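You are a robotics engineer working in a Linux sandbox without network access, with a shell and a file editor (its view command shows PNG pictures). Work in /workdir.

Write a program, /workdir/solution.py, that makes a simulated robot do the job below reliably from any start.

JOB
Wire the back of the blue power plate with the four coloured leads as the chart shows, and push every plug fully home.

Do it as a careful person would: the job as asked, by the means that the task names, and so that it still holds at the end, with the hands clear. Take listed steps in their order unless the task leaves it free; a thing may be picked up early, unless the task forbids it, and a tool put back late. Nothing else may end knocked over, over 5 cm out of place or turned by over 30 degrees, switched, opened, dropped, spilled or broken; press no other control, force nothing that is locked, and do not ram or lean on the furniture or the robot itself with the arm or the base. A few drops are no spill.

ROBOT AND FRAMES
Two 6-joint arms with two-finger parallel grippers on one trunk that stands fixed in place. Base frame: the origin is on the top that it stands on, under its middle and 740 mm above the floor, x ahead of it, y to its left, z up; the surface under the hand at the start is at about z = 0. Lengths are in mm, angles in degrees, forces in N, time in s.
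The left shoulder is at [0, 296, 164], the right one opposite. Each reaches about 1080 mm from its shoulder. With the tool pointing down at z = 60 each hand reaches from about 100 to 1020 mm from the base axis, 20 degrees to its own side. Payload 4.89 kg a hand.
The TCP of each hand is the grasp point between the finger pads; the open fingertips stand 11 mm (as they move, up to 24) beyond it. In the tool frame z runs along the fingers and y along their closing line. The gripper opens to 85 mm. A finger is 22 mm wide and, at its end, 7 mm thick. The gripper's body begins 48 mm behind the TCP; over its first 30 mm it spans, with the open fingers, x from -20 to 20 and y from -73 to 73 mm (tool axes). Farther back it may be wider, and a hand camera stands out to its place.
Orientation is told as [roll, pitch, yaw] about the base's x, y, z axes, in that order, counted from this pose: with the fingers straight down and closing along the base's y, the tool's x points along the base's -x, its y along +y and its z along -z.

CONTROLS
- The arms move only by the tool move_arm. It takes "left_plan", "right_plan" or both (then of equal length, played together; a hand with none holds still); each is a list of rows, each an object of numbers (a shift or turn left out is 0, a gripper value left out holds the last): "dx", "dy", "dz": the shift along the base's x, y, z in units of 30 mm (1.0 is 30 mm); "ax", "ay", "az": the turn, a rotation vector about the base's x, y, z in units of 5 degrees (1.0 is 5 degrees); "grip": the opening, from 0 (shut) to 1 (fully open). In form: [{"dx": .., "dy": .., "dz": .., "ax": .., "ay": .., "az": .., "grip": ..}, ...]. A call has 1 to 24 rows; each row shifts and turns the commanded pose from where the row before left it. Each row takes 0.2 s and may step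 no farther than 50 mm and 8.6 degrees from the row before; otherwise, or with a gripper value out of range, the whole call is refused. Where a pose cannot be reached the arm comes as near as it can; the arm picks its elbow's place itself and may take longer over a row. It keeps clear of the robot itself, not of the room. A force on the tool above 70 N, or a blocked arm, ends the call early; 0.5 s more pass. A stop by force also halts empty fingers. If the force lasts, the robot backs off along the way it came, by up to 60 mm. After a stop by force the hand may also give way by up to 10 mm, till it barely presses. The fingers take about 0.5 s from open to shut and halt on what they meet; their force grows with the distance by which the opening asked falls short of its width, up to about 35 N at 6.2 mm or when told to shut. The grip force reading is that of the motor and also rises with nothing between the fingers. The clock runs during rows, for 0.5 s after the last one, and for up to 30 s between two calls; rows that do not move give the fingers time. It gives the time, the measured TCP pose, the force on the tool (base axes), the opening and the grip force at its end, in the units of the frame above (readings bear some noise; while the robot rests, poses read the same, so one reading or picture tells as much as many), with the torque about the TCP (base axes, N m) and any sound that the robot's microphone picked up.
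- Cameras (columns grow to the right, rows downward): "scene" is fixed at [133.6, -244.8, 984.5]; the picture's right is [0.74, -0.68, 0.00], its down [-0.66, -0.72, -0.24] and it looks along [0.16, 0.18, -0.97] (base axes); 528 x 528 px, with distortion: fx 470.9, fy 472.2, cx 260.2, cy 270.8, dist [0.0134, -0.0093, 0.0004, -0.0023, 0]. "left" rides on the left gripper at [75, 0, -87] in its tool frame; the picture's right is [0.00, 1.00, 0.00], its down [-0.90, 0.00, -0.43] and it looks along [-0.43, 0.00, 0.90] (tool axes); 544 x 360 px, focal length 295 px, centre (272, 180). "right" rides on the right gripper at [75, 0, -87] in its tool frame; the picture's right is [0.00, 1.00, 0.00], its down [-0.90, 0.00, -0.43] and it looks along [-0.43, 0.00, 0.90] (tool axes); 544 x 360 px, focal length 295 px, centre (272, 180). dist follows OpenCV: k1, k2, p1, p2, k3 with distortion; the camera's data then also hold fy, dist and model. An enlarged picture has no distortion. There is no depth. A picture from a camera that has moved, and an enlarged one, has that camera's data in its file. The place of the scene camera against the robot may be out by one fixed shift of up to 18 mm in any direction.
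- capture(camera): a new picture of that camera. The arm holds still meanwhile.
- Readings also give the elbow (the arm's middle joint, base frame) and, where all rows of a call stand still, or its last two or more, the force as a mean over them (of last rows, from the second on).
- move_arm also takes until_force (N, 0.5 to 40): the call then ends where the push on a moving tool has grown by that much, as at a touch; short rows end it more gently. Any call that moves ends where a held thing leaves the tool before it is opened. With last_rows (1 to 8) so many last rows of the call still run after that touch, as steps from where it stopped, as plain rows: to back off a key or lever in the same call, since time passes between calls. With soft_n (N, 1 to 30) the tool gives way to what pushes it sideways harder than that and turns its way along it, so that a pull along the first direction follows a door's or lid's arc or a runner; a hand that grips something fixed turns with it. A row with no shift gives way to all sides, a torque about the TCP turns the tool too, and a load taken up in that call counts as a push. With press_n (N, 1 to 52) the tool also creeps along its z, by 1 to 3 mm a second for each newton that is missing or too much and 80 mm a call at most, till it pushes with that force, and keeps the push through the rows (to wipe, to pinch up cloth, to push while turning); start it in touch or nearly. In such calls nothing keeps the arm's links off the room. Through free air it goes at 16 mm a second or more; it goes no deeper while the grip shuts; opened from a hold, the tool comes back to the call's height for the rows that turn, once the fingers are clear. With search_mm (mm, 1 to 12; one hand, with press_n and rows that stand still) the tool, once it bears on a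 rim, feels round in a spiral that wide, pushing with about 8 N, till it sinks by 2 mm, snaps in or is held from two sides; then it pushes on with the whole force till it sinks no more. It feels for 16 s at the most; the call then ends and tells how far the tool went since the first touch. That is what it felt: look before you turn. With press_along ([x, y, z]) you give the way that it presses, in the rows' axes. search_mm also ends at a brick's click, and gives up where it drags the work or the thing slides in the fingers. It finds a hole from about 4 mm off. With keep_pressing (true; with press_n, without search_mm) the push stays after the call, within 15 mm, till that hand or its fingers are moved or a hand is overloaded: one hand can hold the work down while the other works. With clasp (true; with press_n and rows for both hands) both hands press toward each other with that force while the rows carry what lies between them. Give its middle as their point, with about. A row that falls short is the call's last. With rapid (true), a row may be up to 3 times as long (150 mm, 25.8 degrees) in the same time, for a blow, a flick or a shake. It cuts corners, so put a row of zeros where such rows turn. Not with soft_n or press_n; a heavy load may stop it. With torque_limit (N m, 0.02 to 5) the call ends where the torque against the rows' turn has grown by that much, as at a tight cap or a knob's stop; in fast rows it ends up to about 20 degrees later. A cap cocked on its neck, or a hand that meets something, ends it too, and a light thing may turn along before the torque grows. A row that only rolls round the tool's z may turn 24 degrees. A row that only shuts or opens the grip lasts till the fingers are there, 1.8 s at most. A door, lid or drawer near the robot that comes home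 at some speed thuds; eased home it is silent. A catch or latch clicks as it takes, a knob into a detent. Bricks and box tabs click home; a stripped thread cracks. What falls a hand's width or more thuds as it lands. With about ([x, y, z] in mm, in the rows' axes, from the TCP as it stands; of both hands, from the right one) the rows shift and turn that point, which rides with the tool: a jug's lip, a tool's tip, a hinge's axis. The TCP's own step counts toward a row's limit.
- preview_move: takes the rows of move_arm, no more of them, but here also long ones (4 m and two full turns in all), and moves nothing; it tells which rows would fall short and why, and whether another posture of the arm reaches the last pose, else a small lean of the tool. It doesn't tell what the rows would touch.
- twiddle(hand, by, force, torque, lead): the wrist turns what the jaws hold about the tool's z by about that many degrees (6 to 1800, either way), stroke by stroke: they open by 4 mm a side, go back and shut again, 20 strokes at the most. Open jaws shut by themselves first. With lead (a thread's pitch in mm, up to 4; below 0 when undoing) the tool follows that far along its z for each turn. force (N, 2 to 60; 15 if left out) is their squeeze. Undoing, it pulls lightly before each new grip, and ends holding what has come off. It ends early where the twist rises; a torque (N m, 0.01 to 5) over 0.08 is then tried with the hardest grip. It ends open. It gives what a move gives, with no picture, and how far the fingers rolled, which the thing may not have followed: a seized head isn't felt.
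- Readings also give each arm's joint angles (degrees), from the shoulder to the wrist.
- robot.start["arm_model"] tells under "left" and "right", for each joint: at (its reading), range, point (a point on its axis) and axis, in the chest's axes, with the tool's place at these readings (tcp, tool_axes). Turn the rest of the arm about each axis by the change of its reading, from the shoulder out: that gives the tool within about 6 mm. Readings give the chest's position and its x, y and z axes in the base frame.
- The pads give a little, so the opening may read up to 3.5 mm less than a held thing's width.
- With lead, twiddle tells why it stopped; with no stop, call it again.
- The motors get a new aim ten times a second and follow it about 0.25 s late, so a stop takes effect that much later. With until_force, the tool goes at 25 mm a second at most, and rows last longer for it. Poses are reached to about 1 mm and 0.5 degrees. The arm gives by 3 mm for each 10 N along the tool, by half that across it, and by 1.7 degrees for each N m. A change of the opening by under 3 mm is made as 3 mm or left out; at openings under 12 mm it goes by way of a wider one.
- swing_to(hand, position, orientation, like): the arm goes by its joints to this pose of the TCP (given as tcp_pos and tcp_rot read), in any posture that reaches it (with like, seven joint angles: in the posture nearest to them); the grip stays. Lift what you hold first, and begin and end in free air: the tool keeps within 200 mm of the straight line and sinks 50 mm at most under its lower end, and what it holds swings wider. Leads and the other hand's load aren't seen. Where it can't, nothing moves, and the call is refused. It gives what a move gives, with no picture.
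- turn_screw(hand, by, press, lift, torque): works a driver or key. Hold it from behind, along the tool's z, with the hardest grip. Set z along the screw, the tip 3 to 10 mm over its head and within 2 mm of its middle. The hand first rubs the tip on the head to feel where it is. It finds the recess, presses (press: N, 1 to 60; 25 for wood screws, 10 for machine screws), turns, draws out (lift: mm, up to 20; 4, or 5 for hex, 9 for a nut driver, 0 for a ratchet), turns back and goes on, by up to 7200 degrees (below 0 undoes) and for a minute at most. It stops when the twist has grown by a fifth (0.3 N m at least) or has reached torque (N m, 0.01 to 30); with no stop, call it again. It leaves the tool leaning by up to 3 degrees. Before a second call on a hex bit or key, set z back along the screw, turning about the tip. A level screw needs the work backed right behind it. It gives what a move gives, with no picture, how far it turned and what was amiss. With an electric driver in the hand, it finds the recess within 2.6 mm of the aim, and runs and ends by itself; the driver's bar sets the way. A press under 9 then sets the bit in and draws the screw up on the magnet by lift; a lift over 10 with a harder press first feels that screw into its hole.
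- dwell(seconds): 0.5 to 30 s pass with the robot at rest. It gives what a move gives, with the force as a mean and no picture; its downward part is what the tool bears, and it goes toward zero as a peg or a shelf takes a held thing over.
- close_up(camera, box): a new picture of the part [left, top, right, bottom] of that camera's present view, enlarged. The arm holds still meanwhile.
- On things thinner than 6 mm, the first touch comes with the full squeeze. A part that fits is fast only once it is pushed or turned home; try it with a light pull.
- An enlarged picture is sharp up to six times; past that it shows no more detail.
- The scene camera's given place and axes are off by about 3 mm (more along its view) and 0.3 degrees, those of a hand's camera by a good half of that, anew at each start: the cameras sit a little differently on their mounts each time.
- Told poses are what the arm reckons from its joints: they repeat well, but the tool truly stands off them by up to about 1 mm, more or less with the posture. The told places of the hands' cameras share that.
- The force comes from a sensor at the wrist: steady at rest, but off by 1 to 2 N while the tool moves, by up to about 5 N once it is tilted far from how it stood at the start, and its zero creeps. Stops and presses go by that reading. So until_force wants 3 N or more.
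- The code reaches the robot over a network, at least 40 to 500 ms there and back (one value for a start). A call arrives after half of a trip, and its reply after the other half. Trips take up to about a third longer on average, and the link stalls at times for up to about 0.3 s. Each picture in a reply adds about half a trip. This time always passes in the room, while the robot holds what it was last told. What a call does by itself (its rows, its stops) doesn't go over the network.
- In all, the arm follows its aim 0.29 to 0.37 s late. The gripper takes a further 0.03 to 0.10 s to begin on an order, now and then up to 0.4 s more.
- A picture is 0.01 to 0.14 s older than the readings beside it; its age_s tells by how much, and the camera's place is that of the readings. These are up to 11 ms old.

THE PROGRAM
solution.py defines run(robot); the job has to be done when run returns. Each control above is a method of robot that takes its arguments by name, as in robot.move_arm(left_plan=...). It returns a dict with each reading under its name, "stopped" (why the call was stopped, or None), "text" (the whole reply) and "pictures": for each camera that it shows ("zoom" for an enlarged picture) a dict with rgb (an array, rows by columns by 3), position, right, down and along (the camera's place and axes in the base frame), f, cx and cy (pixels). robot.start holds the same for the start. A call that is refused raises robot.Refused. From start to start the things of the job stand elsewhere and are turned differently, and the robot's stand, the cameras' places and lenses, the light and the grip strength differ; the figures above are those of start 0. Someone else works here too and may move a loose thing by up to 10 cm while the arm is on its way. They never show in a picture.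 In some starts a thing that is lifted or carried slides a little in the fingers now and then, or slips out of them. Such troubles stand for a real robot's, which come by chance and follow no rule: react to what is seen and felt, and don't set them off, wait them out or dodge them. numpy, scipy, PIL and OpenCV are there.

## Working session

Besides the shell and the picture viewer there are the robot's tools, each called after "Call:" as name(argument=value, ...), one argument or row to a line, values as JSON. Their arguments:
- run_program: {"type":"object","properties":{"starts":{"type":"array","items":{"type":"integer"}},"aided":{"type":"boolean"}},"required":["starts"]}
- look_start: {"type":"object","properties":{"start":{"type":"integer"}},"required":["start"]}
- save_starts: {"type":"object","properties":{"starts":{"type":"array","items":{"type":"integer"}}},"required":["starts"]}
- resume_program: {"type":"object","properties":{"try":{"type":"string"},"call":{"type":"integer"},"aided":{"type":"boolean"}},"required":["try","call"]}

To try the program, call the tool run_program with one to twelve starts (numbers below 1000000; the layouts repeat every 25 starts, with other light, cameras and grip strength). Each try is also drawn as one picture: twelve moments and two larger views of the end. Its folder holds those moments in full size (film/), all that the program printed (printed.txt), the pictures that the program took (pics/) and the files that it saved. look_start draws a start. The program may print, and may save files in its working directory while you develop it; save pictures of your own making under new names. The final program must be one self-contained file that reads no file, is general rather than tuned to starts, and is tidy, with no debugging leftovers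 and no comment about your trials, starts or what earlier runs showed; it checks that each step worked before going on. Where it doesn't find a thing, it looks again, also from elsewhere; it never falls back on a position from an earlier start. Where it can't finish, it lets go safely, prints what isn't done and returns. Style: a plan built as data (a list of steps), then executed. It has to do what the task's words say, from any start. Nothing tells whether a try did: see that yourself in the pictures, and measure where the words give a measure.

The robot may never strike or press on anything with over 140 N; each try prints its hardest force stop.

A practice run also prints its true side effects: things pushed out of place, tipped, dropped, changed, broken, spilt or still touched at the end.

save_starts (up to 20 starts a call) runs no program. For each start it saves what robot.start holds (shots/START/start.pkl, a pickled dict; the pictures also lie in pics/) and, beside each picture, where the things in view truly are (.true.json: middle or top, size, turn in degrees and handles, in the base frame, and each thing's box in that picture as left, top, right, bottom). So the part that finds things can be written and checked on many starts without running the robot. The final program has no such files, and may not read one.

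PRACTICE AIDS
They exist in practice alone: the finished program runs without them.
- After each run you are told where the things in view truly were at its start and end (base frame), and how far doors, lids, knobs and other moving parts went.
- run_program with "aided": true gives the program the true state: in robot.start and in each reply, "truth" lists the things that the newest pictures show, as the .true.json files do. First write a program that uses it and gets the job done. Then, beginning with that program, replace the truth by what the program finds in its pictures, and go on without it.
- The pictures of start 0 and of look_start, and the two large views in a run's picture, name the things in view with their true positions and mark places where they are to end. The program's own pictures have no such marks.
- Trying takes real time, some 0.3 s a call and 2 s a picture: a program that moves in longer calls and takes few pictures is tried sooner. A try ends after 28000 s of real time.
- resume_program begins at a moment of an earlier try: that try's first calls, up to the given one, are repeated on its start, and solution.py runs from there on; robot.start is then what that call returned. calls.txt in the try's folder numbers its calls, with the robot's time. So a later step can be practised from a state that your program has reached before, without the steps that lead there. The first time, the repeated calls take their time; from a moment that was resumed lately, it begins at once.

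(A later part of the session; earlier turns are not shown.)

```bash
cd /workdir/dev; cat ../runs/033*/printed.txt; python3 lg.py '033*' -q | grep -v "LOOK THE" | cut -c1-420
```

```text
033_start227 c51 YELLOW1: ex24:0.90(138,-96,6) ex27:0.92(181,-96,5) P(-20,-170) {R p5.3 [182 -96] cord-8 t17 o36 LAY} <c102 rce': 7 36.1  3 : changed> o28.0 P(-20,-170) !c105 laid right [-60. -170. 40.] 28.0 
c291 BLACK1: ex79:0.85(269,-99,5) ex82:0.91(150,-162,6) {R p5.2 [269 -99] cord30 t11 m3.6 [-150 55] s15} o1.7 held86:0.74[-7,0,3,-15,-144,-3] held89:0.74[-5,0,-5,6,100,2] held92:0.77[-7,1,6,-7,-122,-1] P(-20,-155) !c378 laid right [-120. -140. 40.] 1.7 !c380 the plug cannot be handed over 
c472 BLACK2: ex125:0.86(-71,-241,5) {L p1.5 [-71 -242] PIN22 t0 m7.0 [-150 -55] s0} o3.9 <c519 rce': 9 0.0  6 : the held thing left the tool> !c519 laid left [-98. -214. 151.] 0.0 !c521 the lead slipped out of the fingers 
c614 RED1: ex156:0.89(-290,-53,6) ex159:0.88(-258,-40,5) {L p6.2 [-259 -40] PIN23 t15 o14 m3.6 [-200 55] s0} o3.9 held163:0.74[-1,4,4,-27,19,2] P(-40,-200) !c683 laid left [-120. -140. 40.] 3.6 !c685 the plug cannot be handed over 
c685 RED1: ex175:0.92(-55,-173,5) ex178:0.87(-82,-158,8)~ {L p0.0 [-56 -173] PIN22 t1 m3.1 [-150 55] s0} <c741 rce': 7 22.1  3 : changed> o3.9 P(-140,130) s0 inletL75 ins(1,-0,0)S pr0.3 
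c777 RED2: ex196:0.90(-95,162,6) {R p5.9 [-96 162] cord30 t15 m5.1 [-50 110] s15} o2.5 held200:0.73[19,23,11,46,21,-65] held203:0.78[2,-9,15,-133,-15,47] TW-305 s-30 switchIN105 ins(3,1,3)? ins(5,1,2)S pr1.0(+4.3)  pr0.4  pr0.5 
c990 GREEN2: ex244:0.77(-109,161,5) {R p6.0 [-109 162] cord48 t25 m3.9 [-100 110] s0} o1.7 held248:0.65[23,20,15,-48,72,-16] held251:0.47[3,-4,-25,-21,-65,111] !c1058 laid right [220. 115. 40.] 1.7 !c1060 the plug that is held out is not in sight 
033_start228 c145 YELLOW2: ex45:0.83(97,-182,7) {R p7.3 [97 -183] PIN22 t15 o14 m5.9 [-50 -55] s0} <c189  0.0  1 : the held thing left the tool> o0.0 !c191 the fingers did not close on the cord 
c191 YELLOW2: ex58:0.86(99,-183,6) {L p4.7 [99 -184] cord-4 t10 o36 LAY} o28.0 !c238 laid left [80. -140. 40.] 28.0 
c240 YELLOW2: ex71:0.85(79,-170,7) {R p8.4 [80 -170] PIN22 t3 o14 m5.8 [50 -55] s0} <c284 rce': 7 14.4  3 : changed> o4.0(dz2) s0o12.5 switchOUT-75 ins(-0,0,0)S pr0.0  pr-0.2  pr-0.3 
c333 BLACK1: ex89:0.80(269,7,6) ex92:0.82(241,69,5) P(-100,130) {R p5.1 [269 7] cord-7 t22 o36 LAY} o28.0 P(-100,130) !c389 laid right [80. 130. 40.] 28.0 
c752 GREEN1: ex183:0.66(-181,139,6) ex186:0.67(-258,223,7) {R p0.0 [-181 139] PIN22 t1 m2.6 [-150 110] s-15} o4.0 P(80,130) s0 inletE135 U192/3:g0.45 !c835 unwind -90.0 ins(1,-1,-1)S pr-0.1 
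c859 GREEN2: ex208:0.64(-33,86,6) ex211:0.83(-33,86,6) {R p6.7 [-33 87] cord8 t9 LAY} o1.6 !c915 laid right [20. 130. 40.] 1.6 
c917 GREEN2: ex224:0.76(16,114,5) {L p0.7 [16 115] PIN22 t3 m4.4 [-50 110] s-15} o4.0 TW97 s0 socketE75 ins(0,-0,1)S pr0.1(+2.1)  pr-0.0  pr1.5 !seen233:0.78,z-0.7 
033_start230 c145 YELLOW2: ex47:0.85(38,-146,6) {L p3.9 [38 -147] PIN-22 t11 o14 m3.6 [50 -110] s0} <c191 rce': 7 13.5  3 : changed> o0.0(dz3) !c194 the fingers did not close on the cord 
c289 BLACK1: ex78:0.75(176,-186,6) ex81:0.78(-69,-224,6) P(-140,-125) {R p3.5 [176 -187] PIN22 t27 LAY} o4.1 P(-140,-125) !c343 laid right [40. -170. 40.] 4.1 
c437 BLACK2: ex115:0.79(1,-239,5) {L p2.1 [1 -240] PIN24 t1 m5.2 [50 -110] s0} o4.1 s0 socketN-45 U121/3:b0.94 !c510 unwind 45.0 ins(0,0,1)S pr-0.4  pr-0.4  pr-0.4 
c542 RED1: ex137:0.64(-293,-38,6) ex140:0.78(-293,-38,5) ex143:0.73(-259,-43,5) {L p6.2 [-259 -43] cord29 t6 m3.9 [-100 110] s0} o2.4 held147:0.48[14,21,-3,145,-68,-15] P(-20,130) !c618 laid left [-180. 115. 40.] 1.9 !c620 the plug that is held out is not in sight 
c620 RED1: ex159:0.67(-182,83,8)~ ex162:0.75(-20,159,6) {L p2.7 [-182 84] PIN24 t1 m2.4 [-100 110] s0} o4.1 P(-100,130) s0 switchIN75 U168/3:r0.54 !c704 unwind -90.0 U172/3:r0.31 !c719 sweep 50 0 1 U176/3:r0.52 !c732 unwind -30.0 U180/3:r0.29 !c745 sweep 50 0 -1 U184/3:r0.29 !c758 sweep 50 0 1 U188/3:r0.50 ins(0,0,3)S pr-0.0(+1.6) 
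c781 RED2: ex200:0.82(-37,132,5) {R p0.0 [-37 133] PIN22 t2 m3.9 [-50 110] s0} o4.1 s0 inletL75 ins(0,-0,1)S pr-0.3  pr0.0  pr2.0 !seen209:0.77,z0.7 !c889 straightened 25.0 ins(4,-1,5)? ins(5,1,3)S pr0.2(+4.4) !c928 the plug stood proud  pr0.1 
033_start231 c51 YELLOW1: ex24:0.87(126,-122,6) ex27:0.88(333,-19,6) {R p1.3 [333 -19] PIN22 t0 m3.1 [-50 110] s0} o3.9 <c104 rce': 9 0.0  3 : the held thing left the tool> !c104 laid right [341. 2. 90.] 0.0 !c106 the lead slipped out of the fingers 
c204 YELLOW2: ex63:0.87(114,-134,6) {R p4.6 [115 -135] PIN-23 t11 m6.7 [50 -110] s15} o3.9 held67:0.71 s0 socketL-105 U71/3:y1.00 !c284 unwind 60.0 U75/3:y1.00 !c298 sweep 50 0 1 U79/3:y0.25 !c311 unwind -45.0 ins(-1,-0,1)S pr0.1  pr0.0  pr-0.1 
c344 BLACK1: ex95:0.84(284,-15,5) ex98:0.78(250,36,5) {R p0.3 [251 37] PIN24 t0 m3.6 [-100 110] s-15} o3.9 <c399 rce': 9 0.0  3 : the held thing left the tool> !c399 laid right [252. 59. 105.] 0.0 !c401 the lead slipped out of the fingers 
c588 RED1: ex150:0.93(-260,-43,4) ex153:0.89(-301,-53,4) P(20,-170) {L p3.9 [-260 -43] cord-3 t16 o36 LAY} o28.1 P(20,-170) !c646 laid left [-160. -125. 40.] 28.1 
c839 GREEN1: ex207:0.87(-149,113,5) ex210:0.87(54,135,6) {L p0.0 [55 135] PIN22 t1 m2.8 [-100 110] s0} o3.9 P(-120,130) <c903 rce': 6 23.7  4 : changed> !c903 MISSED False 23.7 bp215:0.73[2,0,1,-2,-2,0] P(-120,130) !c916 MISSED True 0.0 held216:0.81[5,2,-4,-21,-17,-5] P(-120,130) s15 socketE60 ins(1,-1,-0)S pr-0.7 
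c962 GREEN2: ex232:0.78(-79,111,7) {L p0.0 [-79 112] PIN22 t1 m4.4 [-100 110] s0} o3.9 TW-96 s15 inletE60 ih237:0.38[0,0,0,0,0,0] U238/3:g0.23 !c1034 unwind 45.0 ih241:0.29[0,0,0,0,0,0] ins(4,1,3)S pr-0.5(+0.9)  pr-0.5  pr-0.5 
033_start232 c415 RED1: ex102:0.85(-120,153,5) ex105:0.86(-256,197,6) P(-40,130) {R p3.5 [-257 197] cord-3 t11 o36 LAY} o28.4 P(-40,130) !c472 laid right [120. 130. 40.] 28.4 
c474 RED1: ex118:0.83(103,139,7) ex121:0.70(-64,128,7) {L p0.1 [-65 129] PIN22 t6 m2.4 [-50 110] s0} o4.0 <c529 rce': 9 4.0 heard: thud, thud> P(40,130) s0 inletL105 ins(2,-1,0)S pr-0.2 
c566 RED2: ex139:0.79(-76,142,6) {L p0.4 [-76 142] PIN24 t8 m3.2 [-50 110] s0} o4.0 TW-96 s0 <c621  18.8  1 : the held thing left the tool> switchIN105 U145/3:r0.51 !c637 unwind 90.0 U149/3:r0.34 !c651 sweep 50 0 1 <c665 press_n 12.0 the right tool went since the first touch: [0.6, -0.5, -3.2]  5 : the held thing left the tool> ins(1,0,4)? ins(1,0,4)? !c682 laid right [-220. 115. 40.] 12.0 !c684 the plug does not go 
c684 RED2: ex169:0.68(-196,112,8)~ {R p5.7 [-196 113] PIN-21 t15 o14 m4.2 [0 110] s15} o4.0 held173:0.74[-1,2,-1,-8,-4,1] TW-113 s15 switchIN105 ins(-0,-1,2)S pr1.4(+3.2)  pr-0.1  pr1.5 !seen180:0.76,z0.4 !c798 straightened -27.81 U184/3:r0.65 !c812 unwind -90.0 U188/3:r0.65 !c826 sweep 50 0 1 <c827 rce': 7 12.4  12 : changed> U192/3:r0.71 !c841 unwind -90.0 ins(5,-2,7)? U200/3:r0.38 !c872 unwind 90.0 U204/3:r0.64 !c
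c1207 GREEN2: ex294:0.77(-65,173,6) {L p5.7 [-65 173] cord49 t16 LAY} o2.0 !c1253 laid left [-60. 130. 40.] 2.0 
033_start235 c52 YELLOW1: ex24:0.86(295,-68,6) ex27:0.84(274,-187,8) P(-20,130) {R p0.7 [295 -69] PIN22 t4 LAY} o4.0 P(-20,130) !c107 laid right [-120. 130. 40.] 4.0 
c206 YELLOW2: ex63:0.83(-45,128,6) {R p1.7 [-46 128] PIN22 t4 m11.7 [-0 110] s-15} <c249 rce': 7 22.1  2 : changed> o4.0 TW97 s-15 switchOUT135 NRr U69/1:r0.00 ins(1,1,-0)S pr-0.5  pr-0.4  pr-0.3 
c289 BLACK1: ex79:0.81(63,103,6) ex82:0.80(291,-14,7) P(-20,130) {R p0.1 [291 -15] PIN22 t0 LAY} o4.0 P(-20,130) !c343 laid right [-140. 130. 40.] 4.0 
c437 BLACK2: ex116:0.73(-97,91,7)~ {R p1.4 [-97 91] PIN22 t23 o14 m8.0 [-100 55] s0} <c480  0.0  1 : passed its limit at 70 N (the readings are from after the stop)> o0.0(dz2) !c482 the fingers did not close on the cord 
c482 BLACK2: ex129:0.72(-96,93,7)~ {R p3.4 [-97 93] PIN-22 t35 m8.4 [-100 55] s0} o0.8 !c526 laid right [-73. 41. 148.] 0.4 !c528 the lead slipped out of the fingers 
c528 BLACK2: ex142:0.65(-104,63,19)~ ex145:0.72(-104,63,19)~ {R p5.5 [-104 64] cord14 t23 m15.3 [50 110] s15} o2.3(dz3) held149:0.36[11,5,15,-51,104,101] !c593 laid right [320. -65. 40.] 2.1 !c595 the plug that is held out is not in sight 
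c595 BLACK2: ex161:0.80(269,-68,5) {R p7.6 [269 -69] PIN24 t2 m10.6 [50 110] s0} <c637 rce': 7 22.1  3 : changed> o4.0(dz3) TW92 s0 inletN15 NRr U167/1:r0.00 ins(0,-1,0)S pr0.0  pr-0.2  pr-0.1 
c676 RED1: ex177:0.76(-156,-72,6) ex180:0.80(-284,-51,5) {L p3.2 [-285 -51] PIN24 t3 o14 m7.8 [-300 55] s-15} o4.0 P(-140,130) s0 switchIN90 U186/3:y1.00 !c759 sweep 50 0 1 ins(-0,-0,-1)S pr-0.2 
c889 GREEN1: PV NRr ex225:0.76(-66,-122,7) ex228:0.76(-285,51,6) P(0,130) {R p5.1 [-286 51] PIN23 t2 o14 LAY} o4.0 P(0,130) !c946 laid right [-160. 130. 40.] 4.0 
033_start236 c138 YELLOW2: ex45:0.89(62,-177,5) {L p1.0 [63 -178] PIN24 t0 m3.8 [50 -110] s0} <c183 rce': 7 22.4  2 : changed> o4.0 TW92 s0 socketL-105 ins(-0,1,1)S pr-0.3  pr-0.3  pr-0.4 
033_start241 c242 BLACK1: ex65:0.72(-45,-108,6) ex68:0.65(-80,130,4) {L p0.0 [-80 130] PIN22 t0 m2.8 [-50 110] s0} o4.0 <c297 rce': 9 4.0  12 : changed> <c298  4.0  24 : passed its limit at 70 N (the readings are from after the stop)> <c299 ce': 11 4.0  10 : changed> !c299 tug 70 0 [-207. 129. 226.] [-262. 124. 270.] !c301 tug -70 1 [237. 162. 206.] [237. 162. 206.] !c302 tug 70 2 [-262. 124. 270.] [-262. 124. 270.] 
c309 BLACK1: ex81:0.77(225,178,7) ex84:0.54(23,62,21)~ ex87:0.61(23,62,20)~ {L p2.8 [24 62] PIN19 t11 m4.0 [-150 0] s15} bg90:0.43[0,0,0,0,-1,1] o0.0 !c372 the fingers did not close on the cord 
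c372 BLACK1: ex100:0.75(225,178,7) ex103:0.43(45,-31,50)~ ex106:0.47(45,-30,50)~ ex109:0.54(24,62,21)~ ex112:0.61(24,61,21)~ {L p4.9 [24 62] PIN-20 t25 m3.6 [-50 110] s-15} o0.0 !c454 the fingers did not close on the cord 
c575 BLACK2: ex154:0.73(110,-170,6) {L p1.3 [111 -171] PIN22 t1 m5.2 [0 -110] s0} <c617 rce': 7 22.3  3 : changed> o4.0 s0 socketN-135 ins(-0,1,1)S pr-0.3  pr-0.6  pr-0.6 
c754 RED2: ex193:0.84(-19,178,6) {L p6.7 [-19 179] cord-26 t15 o14 m4.6 [0 110] s30} o2.5 held197:0.79[0,-1,-1,-3,171,15] held200:0.82[1,0,1,3,19,7] held203:0.79[0,-1,0,1,12,1] !c834 laid left [-220. 100. 40.] 2.5 !c836 the plug cannot be handed over 
c836 RED2: ex215:0.70(-241,63,8)~ {L p0.2 [-241 63] PIN22 t15 m6.9 [-100 110] s0} o4.0 bp219:0.70[0,1,2,5,1,-1] TW-151 s0 switchIN105 <c892  85.3  1 : the held thing left the tool> U221/3:r0.23 !c908 unwind -90.0 U225/3:r0.21 !c923 sweep 50 0 1 ins(-1,-1,2)S pr0.5(+1.4)  pr-0.6  pr1.6 !seen232:0.80,z1.0 !c971 straightened -39.57 ins(-0,-0,1)S pr-0.3(+2.3) !c994 the plug stood proud  pr1.5 !seen239:0.73,z0.0 !c1015 st
033_start242 c52 YELLOW1: ex24:0.85(255,-205,7) ex27:0.90(270,-138,6) P(-240,100) {R p0.0 [255 -206] PIN22 t3 LAY} o3.9 P(-240,100) !c107 laid right [-280. -50. 40.] 3.9 
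c202 YELLOW2: ex61:0.81(99,-190,12)~ {R p6.6 [99 -191] cord24 t46 m13.5 [0 55] s15} o1.2 held65:0.74[-6,2,-4,18,50,-7] !c259 laid right [200. -110. 40.] 1.2 !c261 the plug cannot be handed over 
c368 BLACK1: ex99:0.78(132,122,7) ex102:0.87(76,126,6) P(-260,-65) {R p0.0 [76 127] PIN22 t1 LAY} o3.9 P(-260,-65) !c422 laid right [-280. -50. 40.] 3.9 
c424 BLACK1: ex115:0.73(-227,-58,8) ex118:0.78(-233,-99,6) P(-260,-140) {L p4.5 [-233 -99] cord-8 t2 o36 LAY} o28.3 P(-260,-140) !c482 laid left [-280. -140. 40.] 28.3 
c484 BLACK1: ex131:0.74(-270,-88,5) ex134:0.78(-241,-130,10)~ {L p6.7 [-270 -89] PIN22 t4 m5.8 [-300 55] s0} <c542  0.0  1 : the held thing left the tool> o0.0(dz2) !c544 the fingers did not close on the cord 
c544 BLACK1: ex147:0.77(-237,-128,7) ex150:0.33(-107,3,57)~ ex153:0.80(-305,-68,10)~ {L p9.8 [-237 -128] PIN22 t30 m8.1 [-300 55] s-30} o3.9 bp157:0.48[-1,1,-1,0,-2,1] held157:0.77[-5,2,1,1,4,-2] P(-240,-80) !c623 laid left [-260. -80. 40.] 3.9 !c625 the plug cannot be handed over 
c723 BLACK2: ex192:0.76(-136,-106,12)~ {L p6.2 [-136 -106] cord2 t17 o36 LAY} o12.0 !c770 laid left [-180. -65. 40.] 12.0 
c772 BLACK2: ex205:0.61(-173,-62,17)~ ex208:0.64(-173,-62,16)~ {R p5.2 [-174 -62] cord-5 t39 o28 LAY} o12.0 !c827 laid right [260. -95. 40.] 12.0 
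c829 BLACK2: ex221:0.72(242,-102,12)~ {R p3.5 [242 -102] cord-5 t15 o36 LAY} o12.0 !c873 laid right [200. -140. 40.] 12.0 
c875 BLACK2: ex234:0.73(211,-133,12)~ {R p3.6 [211 -133] cord0 t17 o36 LAY} o12.0 !c920 laid right [280. -170. 40.] 12.0 
c922 BLACK2: ex247:0.78(269,-156,12)~ {R p4.1 [269 -157] cord-9 t2 o36 LAY} o12.0 !c966 laid right [320. -65. 40.] 12.0  ex260:0.75(281,-63,11)~ {R p3.7 [281 -64] cord0 t21 o36 LAY} o21.2(dz2) !c1012 laid right [340. -125. 40.] 21.2  ex273:0.78(300,-109,12)~ {R p3.6 [300 -109] cord-1 t17 o36 LAY} o20.5 !c1058 laid right [220. -215. 40.] 12.0  ex286:0.71(223,-207,12)~ {R p3.7 [223 -208] cord-8 t15 o36 LAY} o12.0 !c110
c1298 GREEN1: ex340:0.85(-6,-149,6) ex343:0.75(-168,4,21) {L p6.2 [-169 4] PIN22 t4 o14 m6.2 [-300 55] s15} o1.6(dz1) held347:0.72[-6,-1,-12,78,-6,32] P(-180,85) s0 socketE135 U351/3:g0.44 !c1390 unwind -90.0 U355/3:g0.54 !c1405 sweep 16 -40 1 U359/3:g0.54 !c1418 unwind -90.0 U363/3:g0.38 !c1432 sweep 16 -40 -1 U367/3:g0.24 !c1444 sweep 16 40 1 U371/3:g0.24 ins(-1,-1,1)S pr0.1 
c1566 BLACK2: ex402:0.78(260,-81,12)~ {R p3.6 [261 -81] cord-5 t18 o36 LAY} o12.0 !c1610 laid right [260. -95. 40.] 12.0 
c1612 BLACK2: ex415:0.77(263,-84,12)~ {R p4.5 [263 -85] cord-9 t16 o28 LAY} o12.0 !c1657 laid right [320. -65. 40.] 12.0 
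c1659 BLACK2: ex428:0.83(254,-94,8)~ {R p7.5 [255 -94] cord15 t14 m9.9 [0 55] s15} o1.2 held432:0.35[0,19,-1,-6,78,160] !c1715 laid right [200. -140. 40.] 1.2 !c1717 the plug that is held out is not in sight 
c1717 BLACK2: ex444:0.32(-94,15,57)~ ex447:0.37(-21,31,40)~ ex450:0.38(-100,24,81)~ {R p2.0 [165 -121] TUG0 t12 LAY} o2.1 !c1787 laid right [180. -95. 40.] 2.1 
c1789 BLACK2: ex465:0.72(232,-75,9)~ {R p3.6 [232 -75] cord-6 t13 o36 LAY} o12.0 !c1833 laid right [280. -170. 40.] 12.0  ex478:0.37(-124,-54,5)~ ex481:0.67(245,-135,8)~ {R p3.6 [245 -135] PIN19 t46 m12.4 [0 55] s-15} o3.9 !c1896 laid right [260. -95. 40.] 3.9 !c1898 the plug cannot be handed over  ex497:0.79(257,-64,9)~ {R p1.5 [258 -65] PIN22 t15 m10.6 [-100 55] s30} o3.9 TW142 s15 inletN-45 ih502:0.33[1,0,0,0,0,0]
033_start245 c526 RED2: ex129:0.67(-104,144,11)~ {R p4.7 [-104 145] cord0 t41 o28 LAY} o12.0 !c577 laid right [120. 130. 40.] 12.0 
c579 RED2: ex142:0.66(113,138,11)~ {L p4.4 [113 139] cord-5 t14 o28 LAY} o17.6 !c626 laid left [40. 130. 40.] 17.2 
c628 RED2: ex155:0.66(57,147,11)~ {R p4.5 [57 148] cord-9 t23 o36 LAY} o12.0 !c675 laid right [-80. 130. 40.] 12.0 
c875 GREEN2: ex211:0.74(-74,120,9)~ {L p5.0 [-74 120] PIN-22 t22 m5.0 [-100 110] s0} o1.6 held215:0.48[12,-11,24,-61,-8,23] !c937 laid left [220. 100. 40.] 1.6 !c939 the plug that is held out is not in sight 
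033_start246 c530 RED2: ex130:0.82(9,91,7)~ {L p1.1 [9 91] PIN22 t15 m2.2 [0 110] s0} o4.0 s0 switchIN75 U136/3:r0.48 !c605 unwind 90.0 U140/3:r0.31 !c620 sweep 50 0 1 <c621 rce': 7 12.1  11 : changed> U144/3:r0.65 !c634 unwind 90.0 U148/3:r0.38 !c648 sweep 50 0 -1 U152/3:r0.42 !c662 sweep 50 -60 1 ins(0,0,1)S pr-1.1  pr-0.9  pr-1.1 
c694 GREEN1: ex168:0.83(-286,-133,5) ex171:0.77(-288,30,7) {L p0.1 [-287 -133] PIN22 t0 m4.0 [-200 55] s-15} <c748 rce': 7 21.7  3 : changed> o4.0 P(-120,130) s0 socketE105 ins(0,0,0)S pr-1.1 
033_start249 c51 YELLOW1: ex24:0.86(146,-89,5) ex27:0.85(183,-84,6) {R p4.7 [146 -90] PIN-23 t13 m5.0 [-150 55] s15} <c102 rce': 7 22.5  3 : changed> o4.0 held31:0.74 P(-80,-110) s45 socketL-90 ins(1,-0,-0)S pr-0.5(+0.9) 
c147 YELLOW2: ex47:0.71(-46,-189,6) {R p4.5 [-46 -189] cord29 t9 m4.5 [0 -110] s15} <c191 rce': 7 22.5  3 : changed> o1.2 held51:0.69[-5,1,-5,20,39,-3] held54:0.71[-1,0,-5,15,41,4] s45 switchOUT30 ins(-2,3,2)S pr-0.8(+5.1)  pr-0.9  pr-0.6 
c726 GREEN2: ex173:0.65(-147,165,6)~ {L p6.2 [-147 165] cord31 t13 m4.6 [-100 110] s0} o1.2 held177:0.74[12,5,-4,9,-11,22] s-15 inletE120 ins(-0,-0,1)S pr-0.1(+1.0)  pr-0.1  pr-0.0(+1.3) !seen184:0.82,z-0.8 
```

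```bash
cd /workdir/dev; python3 lg.py 033_start232 684 1100; python3 lg.py 033_start241 836 1100; grep -E " c(29[6-9]) " ../runs/033_start241/log.txt | cut -c1-330;  grep -E "examine" ../runs/033_start242/log.txt | sed -n 14,26p | cut -c1-200; grep -E "examine" ../runs/033_start245/log.txt | sed -n 9,14p | cut -c1-200; python3 lg.py '033*' -q | grep "LOOK THE" | cut -c1-300
```

```text
033_start232 !c684 the plug does not go in 
c684 RED2: ex169:0.68(-196,112,8)~ {R p5.7 [-196 113] PIN-21 t15 o14 m4.2 [0 110] s15} o4.0 held173:0.74[-1,2,-1,-8,-4,1] TW-113 s15 switchIN105 ins(-0,-1,2)S pr1.4(+3.2)  pr-0.1  pr1.5 !seen180:0.76,z0.4 !c798 straightened -27.81 U184/3:r0.65 !c812 unwind -90.0 U188/3:r0.65 !c826 sweep 50 0 1 <c827 rce': 7 12.4  12 : changed> U192/3:r0.71 !c841 unwind -90.0 ins(5,-2,7)? U200/3:r0.38 !c872 unwind 90.0 U204/3:r0.64 !c886 sweep 50 0 1 U208/3:r0.45 !c900 unwind 90.0 U212/3:r0.50 !c915 sweep 50 -60 -1 U216/3:r0.38 !c929 sweep 50 -20 1 U220/3:r0.38 ins(6,-1,4)? !c947 laid left [-220. 115. 40.] 12.0 !c949 the plug does not go in  ex232:0.85(-182,85,10)~ {L p6.1 [-183 86] cord20 t6 m3.9 [0 110] s15} o2.4 held236:0.12[1,1,0,5,0,0] !c1004 laid left [-160. 115. 40.] 2.4 !c1006 the plug that is held out is not in sight  ex248:0.71(-180,124,6)~ {R p6.6 [-181 124] cord-24 t24 m3.8 [-100 110] s-15} o2.0 held252:0.67[11,-4,8,2,-37,12] held255:0.68[8,-1,-6,-4,-6,9] s0 switchIN180
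033_start241 !c836 the plug cannot be handed over 
c836 RED2: ex215:0.70(-241,63,8)~ {L p0.2 [-241 63] PIN22 t15 m6.9 [-100 110] s0} o4.0 bp219:0.70[0,1,2,5,1,-1] TW-151 s0 switchIN105 <c892  85.3  1 : the held thing left the tool> U221/3:r0.23 !c908 unwind -90.0 U225/3:r0.21 !c923 sweep 50 0 1 ins(-1,-1,2)S pr0.5(+1.4)  pr-0.6  pr1.6 !seen232:0.80,z1.0 !c971 straightened -39.57 ins(-0,-0,1)S pr-0.3(+2.3) !c994 the plug stood proud  pr1.5 !seen239:0.73,z0.0 !c1015 straightened -42.07 ins(-1,1,1)S pr-0.6(+1.4) !c1038 the plug stood proud  pr-0.6 
c1043 GREEN1: ex255:0.77(39,-138,5) ex258:0.74(-257,-79,5) {L p0.0 [40 -138] PIN22 t1 m2.8 [-50 55] s0} o4.0
 460.6 c296 w591    mv l 1  [505.6, 1.3, 24.5] [0.1, -0.3, -40.5] F [-1.2, -0.7, 3.4] [-0.04, 0.02, 0.03] o 4.0
 460.6 c296 w591 pinched [-0.34 -0.7   0.71] 4.0
 475.2 c297 w623    mv l 24 {'until_force': 9} [295.6, -9.1, 236.3] [-0.2, 15.2, -5.1] F [2.4, 0.6, -4.0] [-0.05, -0.21, -0.01] o 4.0 stopped in row 12 (left hand): the force on the tool changed by as much as was asked; the commanded pose now lies on the row's line, as far along as the tool got
 480.9 c298 w635    mv l 24  [505.7, 1.2, 43.6] [0.0, 0.1, -40.7] F [-0.2, 0.6, 0.6] [-0.08, -0.04, 0.0] o 4.0 stopped in row 24 (left hand): the force on the tool passed its limit at 70 N (the readings are from after the stop); the commanded pose is now the measured one
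 492.3 c299 w661    mv l 12 {'until_force': 11} [489.6, 143.7, 226.3] [-0.2, 0.0, -40.6] F [-2.4, -2.4, -4.7] [-0.29, -0.06, 0.04] o 4.0 stopped in row 10 (left hand): the force on the tool changed by as much as was asked; the commanded pose now lies on the row's line, as far along as the tool got
 492.3 c299 w661 tug 70 0 [-207.  129.  226.] [-262.  124.  270.]
1010.9 c591 w1481 examine [150, 151, 152] black 0.33 [0.29 0.44 0.24 0.45] at [-107.6    3.7   57.9] pin [ 0.13 -0.08 -0.99] boot [-0.12  0.99 -0.1 ]
1021.9 c600 w1495 examine [153, 154, 155] black 0.8 [0.92 0.6  0.58 0.99] at [-305.8  -68.8   10. ] pin [ 0.58 -0.58 -0.56] boot [-0.57 -0.79  0.23]
1157.9 c663 w1680 examine [169, 170, 171] black 0.8 [0.8  0.79 0.72 0.95] at [-174.   -90.4    7.3] pin [-0.96  0.27 -0.04] boot [0.24 0.93 0.29]
1169.5 c672 w1692 examine [172, 173, 174] black 0.73 [0.86 0.5  0.48 0.97] at [-251.8  -91.7   13.7] pin [ 0.04  0.64 -0.77] boot [ 0.85 -0.43 -0.31]
1341.0 c759 w1999 examine [192, 193, 194] black 0.76 [0.87 0.69 0.39 0.99] at [-136.3 -106.1   12.8] pin [-0.69  0.01 -0.72] boot [ 0.21 -0.95 -0.22]
1418.5 c810 w2099 examine [205, 206, 207] black 0.61 [0.7  0.55 0.26 0.91] at [-173.   -62.2   17.4] pin [-0.32  0.19 -0.93] boot [ 0.32 -0.9  -0.29]
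1429.3 c819 w2110 examine [208, 209, 210] black 0.64 [0.68 0.75 0.25 0.89] at [-173.5  -62.3   16.5] pin [-0.33  0.14 -0.93] boot [ 0.35 -0.9  -0.26]
1504.4 c865 w2227 examine [221, 222, 223] black 0.72 [0.87 0.33 0.56 0.99] at [ 242.4 -102.3   12.5] pin [-0.74 -0.05 -0.67] boot [ 0.41  0.75 -0.51]
1562.0 c911 w2299 examine [234, 235, 236] black 0.73 [0.88 0.35 0.6  0.99] at [ 211.3 -133.2   12.5] pin [-0.74 -0.17 -0.65] boot [ 0.29  0.79 -0.53]
1622.7 c958 w2374 examine [247, 248, 249] black 0.78 [0.91 0.34 0.75 0.99] at [ 269.  -156.5   12.5] pin [-0.68 -0.33 -0.66] boot [ 0.11  0.84 -0.53]
1683.8 c1004 w2446 examine [260, 261, 262] black 0.75 [0.92 0.46 0.46 0.99] at [281.  -63.7  11.8] pin [-0.64 -0.42 -0.64] boot [-0.22  0.9  -0.36]
1743.7 c1050 w2523 examine [273, 274, 275] black 0.78 [0.91 0.37 0.76 0.99] at [ 300.  -109.4   12.4] pin [-0.54 -0.52 -0.66] boot [-0.14  0.83 -0.54]
1807.4 c1096 w2595 examine [286, 287, 288] black 0.71 [0.85 0.46 0.44 0.98] at [ 223.4 -207.7   12. ] pin [-0.74  0.04 -0.67] boot [ 0.49  0.71 -0.5 ]
 788.8 c475 w1108 examine [108, 109, 110] red 0.8 [0.82 0.73 0.66 0.99] at [-82.8  99.1   7. ] pin [ 0.96 -0.2  -0.2 ] boot [0.22 0.98 0.05]
 800.5 c484 w1119 examine [111, 112, 113] red 0.78 [0.77 0.67 0.78 0.97] at [-179.8  -79.1    9. ] pin [-0.87  0.12  0.48] boot [-0.11 -0.99  0.05]
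 939.9 c564 w1310 examine [129, 130, 131] red 0.67 [0.77 0.47 0.43 0.99] at [-104.   144.9   11.3] pin [-0.73 -0.17 -0.66] boot [ 0.67  0.01 -0.74]
1021.3 c617 w1420 examine [142, 143, 144] red 0.66 [0.83 0.33 0.34 0.99] at [113.4 138.7  11.3] pin [-0.34  0.63 -0.7 ] boot [ 0.39 -0.58 -0.71]
1083.4 c664 w1521 examine [155, 156, 157] red 0.66 [0.79 0.44 0.35 0.99] at [ 57.3 147.8  11.1] pin [-0.28  0.68 -0.68] boot [-0.25 -0.74 -0.63]
1160.4 c715 w1623 examine [168, 169, 170] red 0.68 [0.74 0.25 0.75 0.99] at [-66.  158.9   5.8] pin [-0.55 -0.83 -0.05] boot [-0.02 -0.04  1.  ]
c1066 LOOK THE PLATE OVER:  pr-0.5  pr-0.5  pr-0.7  pr-0.4  pr-0.6(+1.6) !seen248:0.80,z-0.5  pr-0.5 
c819 LOOK THE PLATE OVER:  pr-0.4  pr-0.4  pr-0.2  pr-0.3  pr2.3 !seen187:0.66,z0.4  pr-0.3 
c1224 LOOK THE PLATE OVER:  pr-0.4  pr-0.6  pr-0.6  pr-0.4  pr-0.6(+0.9) !seen288:0.76,z-0.7  pr-0.7 
c832 LOOK THE PLATE OVER: !c841 LOST inlet E  pr-0.1  pr-0.0  pr-0.3  pr0.1  pr-0.1  pr-0.2 
c964 LOOK THE PLATE OVER:  pr-0.7  pr-0.6  pr1.5 !seen213:0.74,z-1.2  pr-0.1  pr1.5 !seen216:0.67,z-0.8  pr-0.6 
```

```bash
cd /workdir/dev; grep -l "LOST" ../runs/03*/log.txt ../runs/026*/log.txt; python3 lg.py 033_start246 690 930; cat m6_plate.py | sed -n 1,60p; grep -n "def track_plug" -A32 m4_plug.py
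```

```text
../runs/033_start249/log.txt
033_start246 pr-1.1 
c694 GREEN1: ex168:0.83(-286,-133,5) ex171:0.77(-288,30,7) {L p0.1 [-287 -133] PIN22 t0 m4.0 [-200 55] s-15} <c748 rce': 7 21.7  3 : changed> o4.0 P(-120,130) s0 socketE105 ins(0,0,0)S pr-1.1 
c785 GREEN2: ex189:0.75(-132,166,6)~ {R p1.0 [-132 167] PIN22 t15 o14 m5.0 [-100 110] s0} o4.0 TW-127 s0 inletE-45 ins(-0,0,0)S pr0.4  pr0.3  pr0.5 
c873 LOOK THE PLATE OVER:  pr0.4  pr0.3  pr0.5  pr0.4  pr0.5  pr0.4 
c912 LOOK THE PLATE OVER: 
c921 DRAW THE HANDS CLEAR:


# ---------------------------------------------------------------- the plate
# The plate's frame lies on the bench under its middle, with x running from the inlet to the socket.

SOCKET_TOP = 50.0
TERMINALS = {name: np.array([x, y, SOCKET_TOP]) for name, (x, y) in {
    "inlet L": (-88, 32), "inlet E": (-88, 0), "inlet N": (-88, -32), "switch IN": (-12, 18), "switch OUT": (-12, -18),
    "socket E": (72, 18), "socket L": (56, -16), "socket N": (88, -16)}.items()}
HOLES = np.array(list(TERMINALS.values()))
PLATE_BOXES = [((-135, -62, 0), (135, 62, 8)), ((-135, -40, 0), (135, 40, 26)), ((-120, -52, 0), (120, 52, 30)),
               ((-135, -22, 0), (135, 22, 33)), ((-110, -45, 0), (-74, 45, 50)), ((-29, -38, 0), (5, 38, 50)),
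               ((39, -37, 0), (105, 37, 50))]


def brass_match(view, frame, radius, step, sharp):
    """How well each place around a frame's origin matches a terminal's brass collar, and the places' x and y."""
    axis, near = (step * np.arange(-round(r / step), round(r / step) + 1) for r in (radius + 8, 8))
    x, y = np.abs(np.meshgrid(near, near))
    collar = ramp(np.maximum(x, y), 6.5, 5.5) * ramp(np.hypot(x, y), 2.3, 3.3) if sharp else ramp(np.hypot(x, y), 8, 5)
    gold = np.clip(chroma_of(view.rgb)[..., 1], -0.2, 0.9)
    match = cv2.matchTemplate(view.flatten(gold, frame, axis, axis, 0), collar.astype(np.float32), cv2.TM_CCOEFF_NORMED)
    return match, axis[len(near) // 2:-(len(near) // 2)]


def blue_middle(view):
    """The middle of the largest deep blue patch on the bench, or None."""
    xs, ys = np.arange(50, 750, 4.0), np.arange(-1000, 700, 4.0)
    blue = view.flatten(view.mask("blue"), np.eye(4), xs, ys, 30)
    share = cv2.GaussianBlur(blue, (0, 0), 18)
    i, j = np.unravel_index(share.argmax(), share.shape)
    return np.array([xs[i], ys[j], SOCKET_TOP]) if share[i, j] > 0.02 else None


def find_plate(view, middle):
    """The plate's frame from the pattern of its terminals around a point on their level, or None."""
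    match, axis = brass_match(view, pose(middle), 270, 1.0, False)
    peaks = np.argwhere((match > 0.65) & (match == ndimage.maximum_filter(match, 15)))
    peaks = middle[:2] + axis[peaks[np.argsort(-match[tuple(peaks.T)])[:24]]]
    best, plate = 4.5, None
    for (a, b), (c, d) in itertools.product(itertools.permutations(peaks[:12], 2), itertools.combinations(HOLES[:, :2], 2)):
        if distance(c, d) > 60 and abs(distance(a, b) - distance(c, d)) < 4:
            axes = turn(UP * (bearing(b - a) - bearing(d - c)))
            frame = pose([*((a + b) / 2 - axes[:2, :2] @ (c + d) / 2), 0], axes)
            hits = ramp(cdist(apply(frame, HOLES)[:, :2], peaks).min(axis=1), 6, 1).sum()
            if hits > best:
                best, plate = hits, frame
    return plate


def terminal_pixel(view, plate, hole, radius=7):
    """Where a bare terminal shows in a view, or None if it is covered or out of sight."""
    frame = plate @ pose(hole)
    if not view.shows(apply(frame, box_corners((-8, -8, 0), (8, 8, 0)))).all():
        return None
    match, axis = brass_match(view, frame, radius, 0.25, True)
    if match.max() < 0.8:
        return None
    i, j = ndimage.center_of_mass(np.maximum(0, match - match.max() + 0.04))
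    return view.project(apply(frame, [axis[0] + 0.25 * i, axis[0] + 0.25 * j, 0]))
147:def track_plug(views, colour, frame, stiffness=(0.03, 3.0)):
148-    """The plug's pose, where it is known to within a few mm."""
149-    patches = [Patch(view, colour, frame[:3, 3], 0.3) for view in views]
150-    fits = [refine_plug(patches, colour, frame, spans + (1.2, 0.8, 0.5, 0.5), stiffness) for spans in ((), (4, 3, 2))]
151-    return fits[1] if fits[1].score > fits[0].score + 0.05 else fits[0]
152-
153-
154-def guess_plug(views, colour, near):
155-    """For the likeliest two places near a point, poses whose silhouettes cover much of a plug's colour."""
156-    views = [view.crop(near, 36, 1.25) for view in views]
157-    masks = [np.where(view.hidden, 0.4, view.mask(colour)).astype(np.float32) for view in views]
158-    masks = [0.2 * mask + 0.8 * cv2.morphologyEx(mask, cv2.MORPH_CLOSE, disk(3)) for mask in masks]
159-
160-    def overlap(frame):
161-        total = 0.0
162-        for view, mask in zip(views, masks):
163-            shape = view.paint(np.zeros_like(view.hidden), apply(frame, np.vstack([PARTS["boot"], PARTS["cord"]])), 2)
164-            total += (view.paint(shape, apply(frame, PARTS["body"])) * (mask - 0.5)).sum()
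165-        return total
166-
167-    places = near + lattice(range(-16, 17), range(-16, 17), range(-24, 25, 2)).reshape(33, -1, 3)
168-    blobs = [cv2.GaussianBlur(mask, (0, 0), 5) - 0.6 * cv2.GaussianBlur(mask, (0, 0), 12) for mask in masks]
169-    fill = np.mean([view.sample(blob, view.project(places)) for view, blob in zip(views, blobs)], axis=0) * (places[..., 2] > 4)
170-    for _ in range(2):
171-        if fill.max() > 0.25:
172-            middle, starts = places.reshape(-1, 3)[fill.argmax()], []
173-            fill *= np.linalg.norm((places - middle) * (1, 1, 0.5), axis=2) > 11
174-            for turns, most in ((FLAT_TURNS, 4), (ANY_TURNS, 16)):
175-                for frame in sorted((pose(middle, axes) for axes in turns), key=overlap, reverse=True):
176-                    if len(starts) < most and all(np.trace(frame[:3, :3].T @ other[:3, :3]) < 2.6 for other in starts):
177-                        starts.append(frame)
178-            yield starts
179-
```

```bash
cd /workdir/dev; python3 lg.py 033_start249 720 1030; cat show.py; grep -E " c(79[0-9]|8[0-3][0-9]|84[01]) " ../runs/033_start249/log.txt | grep -E "view|press|insert|seated|heard" | cut -c1-260
```

```text
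033_start249 pr0.1 
c726 GREEN2: ex173:0.65(-147,165,6)~ {L p6.2 [-147 165] cord31 t13 m4.6 [-100 110] s0} o1.2 held177:0.74[12,5,-4,9,-11,22] s-15 inletE120 ins(-0,-0,1)S pr-0.1(+1.0)  pr-0.1  pr-0.0(+1.3) !seen184:0.82,z-0.8 
c832 LOOK THE PLATE OVER: !c841 LOST inlet E  pr-0.1  pr-0.0  pr-0.3  pr0.1  pr-0.1  pr-0.2 
c871 GREEN2: ex199:0.78(105,131,11)~ {R p6.8 [105 132] cord23 t39 m5.6 [0 110] s15} o2.0 held203:0.82[8,3,0,-15,51,26] s30 inletE90 ins(1,-2,-1)S pr-0.8  pr-0.7  pr-0.5 
c964 LOOK THE PLATE OVER:  pr-0.7  pr-0.6  pr1.5 !seen213:0.74,z-1.2  pr-0.1  pr1.5 !seen216:0.67,z-0.8  pr-0.6 
c1019 DRAW THE HANDS CLEAR:
from load import *
r=sys.argv[1]; ids=[]
for a in sys.argv[2:]:
    ids+=list(range(int(a.split('-')[0]),int(a.split('-')[-1])+1))
import os
ids=[k for k in ids if os.path.exists(rundir(r)+'/v%03d.pkl'%k)]
ims=[shown(getview(r,k)) for k in ids]; cols=3 if len(ims)<=9 else 4 if len(ims)<=20 else 6
f=3/cols
sheet([cv2.resize(i,None,fx=f,fy=f,interpolation=cv2.INTER_AREA) for i in ims],'/workdir/v/a.png',cols,ids)
1301.8 c792 w1923    view 180 right [332.61 -82.01 209.33] [ 0.15  0.1  -0.98] 773
1304.6 c795 w1931    view 181 right [333.31 -81.11 194.23] [ 0.15  0.1  -0.98] 874
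1308.8 c798 w1942    view 182 left [618.46  86.32 254.43] [-0.71 -0.41 -0.57] 1770
1318.5 c802 w1967    view 183 left [  83.01 -106.43  254.53] [ 0.81  0.14 -0.57] 1771
1332.9 c805 w2006    mv r 5 {'press_n': 20, 'press_along': [0, 0, -1], 'search_mm': 5} [373.1, -54.9, 86.3] [0.2, 14.0, 33.8] F [1.2, 0.7, 0.2] [-0.08, 0.11, 0.02] o 12.0 the right tool went since the first touch: [-0.5, -0.3, -2.2] stopped in row 5 (right han
1334.7 c806 w2011    mv r 5 {'press_n': 28, 'press_along': [0, 0, -1]} [373.6, -54.4, 82.9] [0.1, 14.5, 33.8] F [-3.7, -2.5, 23.8] [-0.26, 0.35, 0.05] o 12.0 heard: snap
1334.7 c806 w2011 inserted [-0.21 -0.02  0.97] False True
1344.6 c812 w2037    mv r 5 {'press_n': 46, 'press_along': [0, 0, -1]} [368.6, -57.1, 91.8] [0.2, 0.0, -0.1] F [-9.5, -4.2, 44.7] [-0.25, 0.12, 0.02] o 1.5
1345.9 c813 w2041 pressed inlet E 0.85 -0.15
1351.7 c817 w2058    mv r 5 {'press_n': 46, 'press_along': [0, 0, -1]} [368.6, -57.7, 91.8] [0.1, 0.0, -0.1] F [-10.4, -8.0, 45.2] [-0.08, 0.17, 0.03] o 1.5
1353.0 c818 w2062 pressed inlet E 0.25 -0.15
1355.3 c820 w2069    mv r 7  [396.5, -216.5, 121.8] [0.1, 0.1, -0.1] F [-1.0, -0.7, 0.9] [0.09, -0.12, 0.02] o 1.5 heard: pop
1359.2 c822 w2079    mv r 5 {'press_n': 46, 'press_along': [0, 0, -1]} [398.7, -216.7, 91.6] [0.1, -0.2, -0.1] F [-7.3, -2.8, 44.3] [0.04, 0.17, 0.02] o 1.5
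1360.5 c823 w2083 pressed socket E 1.29 -0.01
1362.9 c826 w2089    view 184 right [ 397.49 -216.54  294.63] [ 0.  0. -1.] 1060
1365.2 c829 w2095    view 185 right [ 492.74 -271.66  266.58] [-0.41  0.23 -0.88] 1060
1367.4 c832 w2100    view 186 right [ 493.18 -160.61  267.28] [-0.4  -0.23 -0.89] 1063
1367.4 c832 w2101 seated [184, 185, 186] green 0.82 [0.97 0.95 0.25 0.99] d [ 1.09  0.88 -0.77] [ 0.9  -0.47 67.24]
1370.8 c835 w2108    view 187 right [ 374.56 -145.4   366.04] [ 0. -0. -1.] 454
1373.0 c838 w2110    view 188 right [ 503.49 -220.08  328.39] [-0.41  0.24 -0.88] 455
1374.9 c841 w2112    view 189 right [502.77 -71.32 329.08] [-0.4  -0.23 -0.89] 456
```

```bash
cd /workdir/dev; python3 show.py 033_start232 180-182 184-186 192-194 220-222
```

```text
(no output)
```

View /workdir/v/a.png

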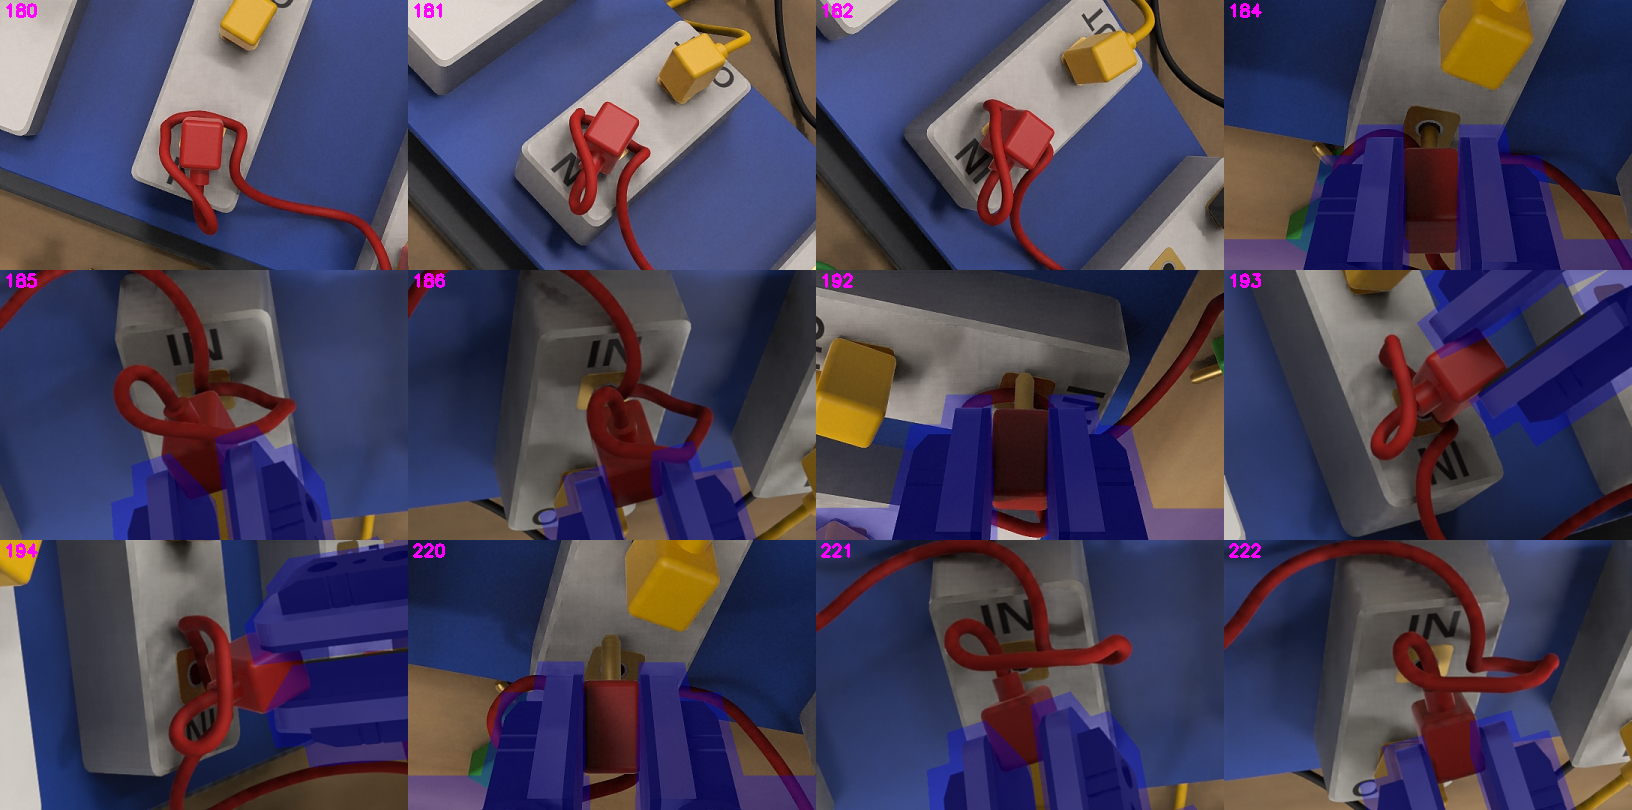

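```bash
cd /workdir/dev; grep -h straightened ../runs/*/log.txt | awk '{printf "%s ", $NF}'; grep -E " c(96[6-9]|97[0-3]) " ../runs/033_start241/log.txt | cut -c1-200; python3 show.py 033_start241 232-234 236-241 243-245
```

```text
15.0 -0.07 25.0 -27.81 -39.57 -42.07 1647.2 c966 w2495    mv l 13  [373.3, -43.2, 129.5] [0.0, 0.3, -75.5] F [-0.1, 0.5, 2.4] [-0.07, 0.0, 0.0] o 19.4
1650.1 c967 w2499    mv l 7 {'until_force': 8} [373.8, -43.4, 81.0] [0.0, -0.1, -75.9] F [-0.3, 0.9, 2.5] [-0.13, -0.02, 0.01] o 19.4
1651.2 c968 w2501    mv l 2 {'until_force': 8} [373.6, -43.2, 82.0] [0.0, -0.1, -75.9] F [-0.2, 0.9, 2.3] [-0.14, -0.01, 0.0] o 19.4
1657.0 c969 w2516    mv l 1  [373.1, -43.6, 82.7] [-0.2, -0.1, -75.4] F [-2.5, 0.5, 4.0] [-0.19, 0.12, 0.0] o 11.9
1659.1 c970 w2521    mv l 7  [373.4, -42.8, 90.6] [0.0, 0.2, -75.4] F [-1.3, 1.3, 1.6] [-0.11, 0.04, -0.01] o 11.9 heard: pop
1659.1 c970 w2521 twist 0
1669.8 c971 w2547    mv l 9 {'until_force': 5} [368.5, 113.5, 247.9] [0.1, 0.1, -75.4] F [0.1, -0.3, -0.1] [-0.17, -0.1, 0.0] o 11.9 stopped in row 9 (left hand): the force on the tool changed by as m
1669.8 c971 w2547 straightened -39.57
1671.0 c972 w2549    mv l 2  [367.7, 115.5, 250.9] [0.2, -0.1, -75.9] F [1.5, -1.9, -3.0] [-0.23, -0.04, 0.0] o 11.9
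1688.8 c973 w2587    mv l 18 {'until_force': 9} [369.1, -47.1, 105.8] [0.3, 0.1, -16.1] F [0.1, 0.9, 2.6] [-0.15, 0.04, 0.02] o 11.9
```

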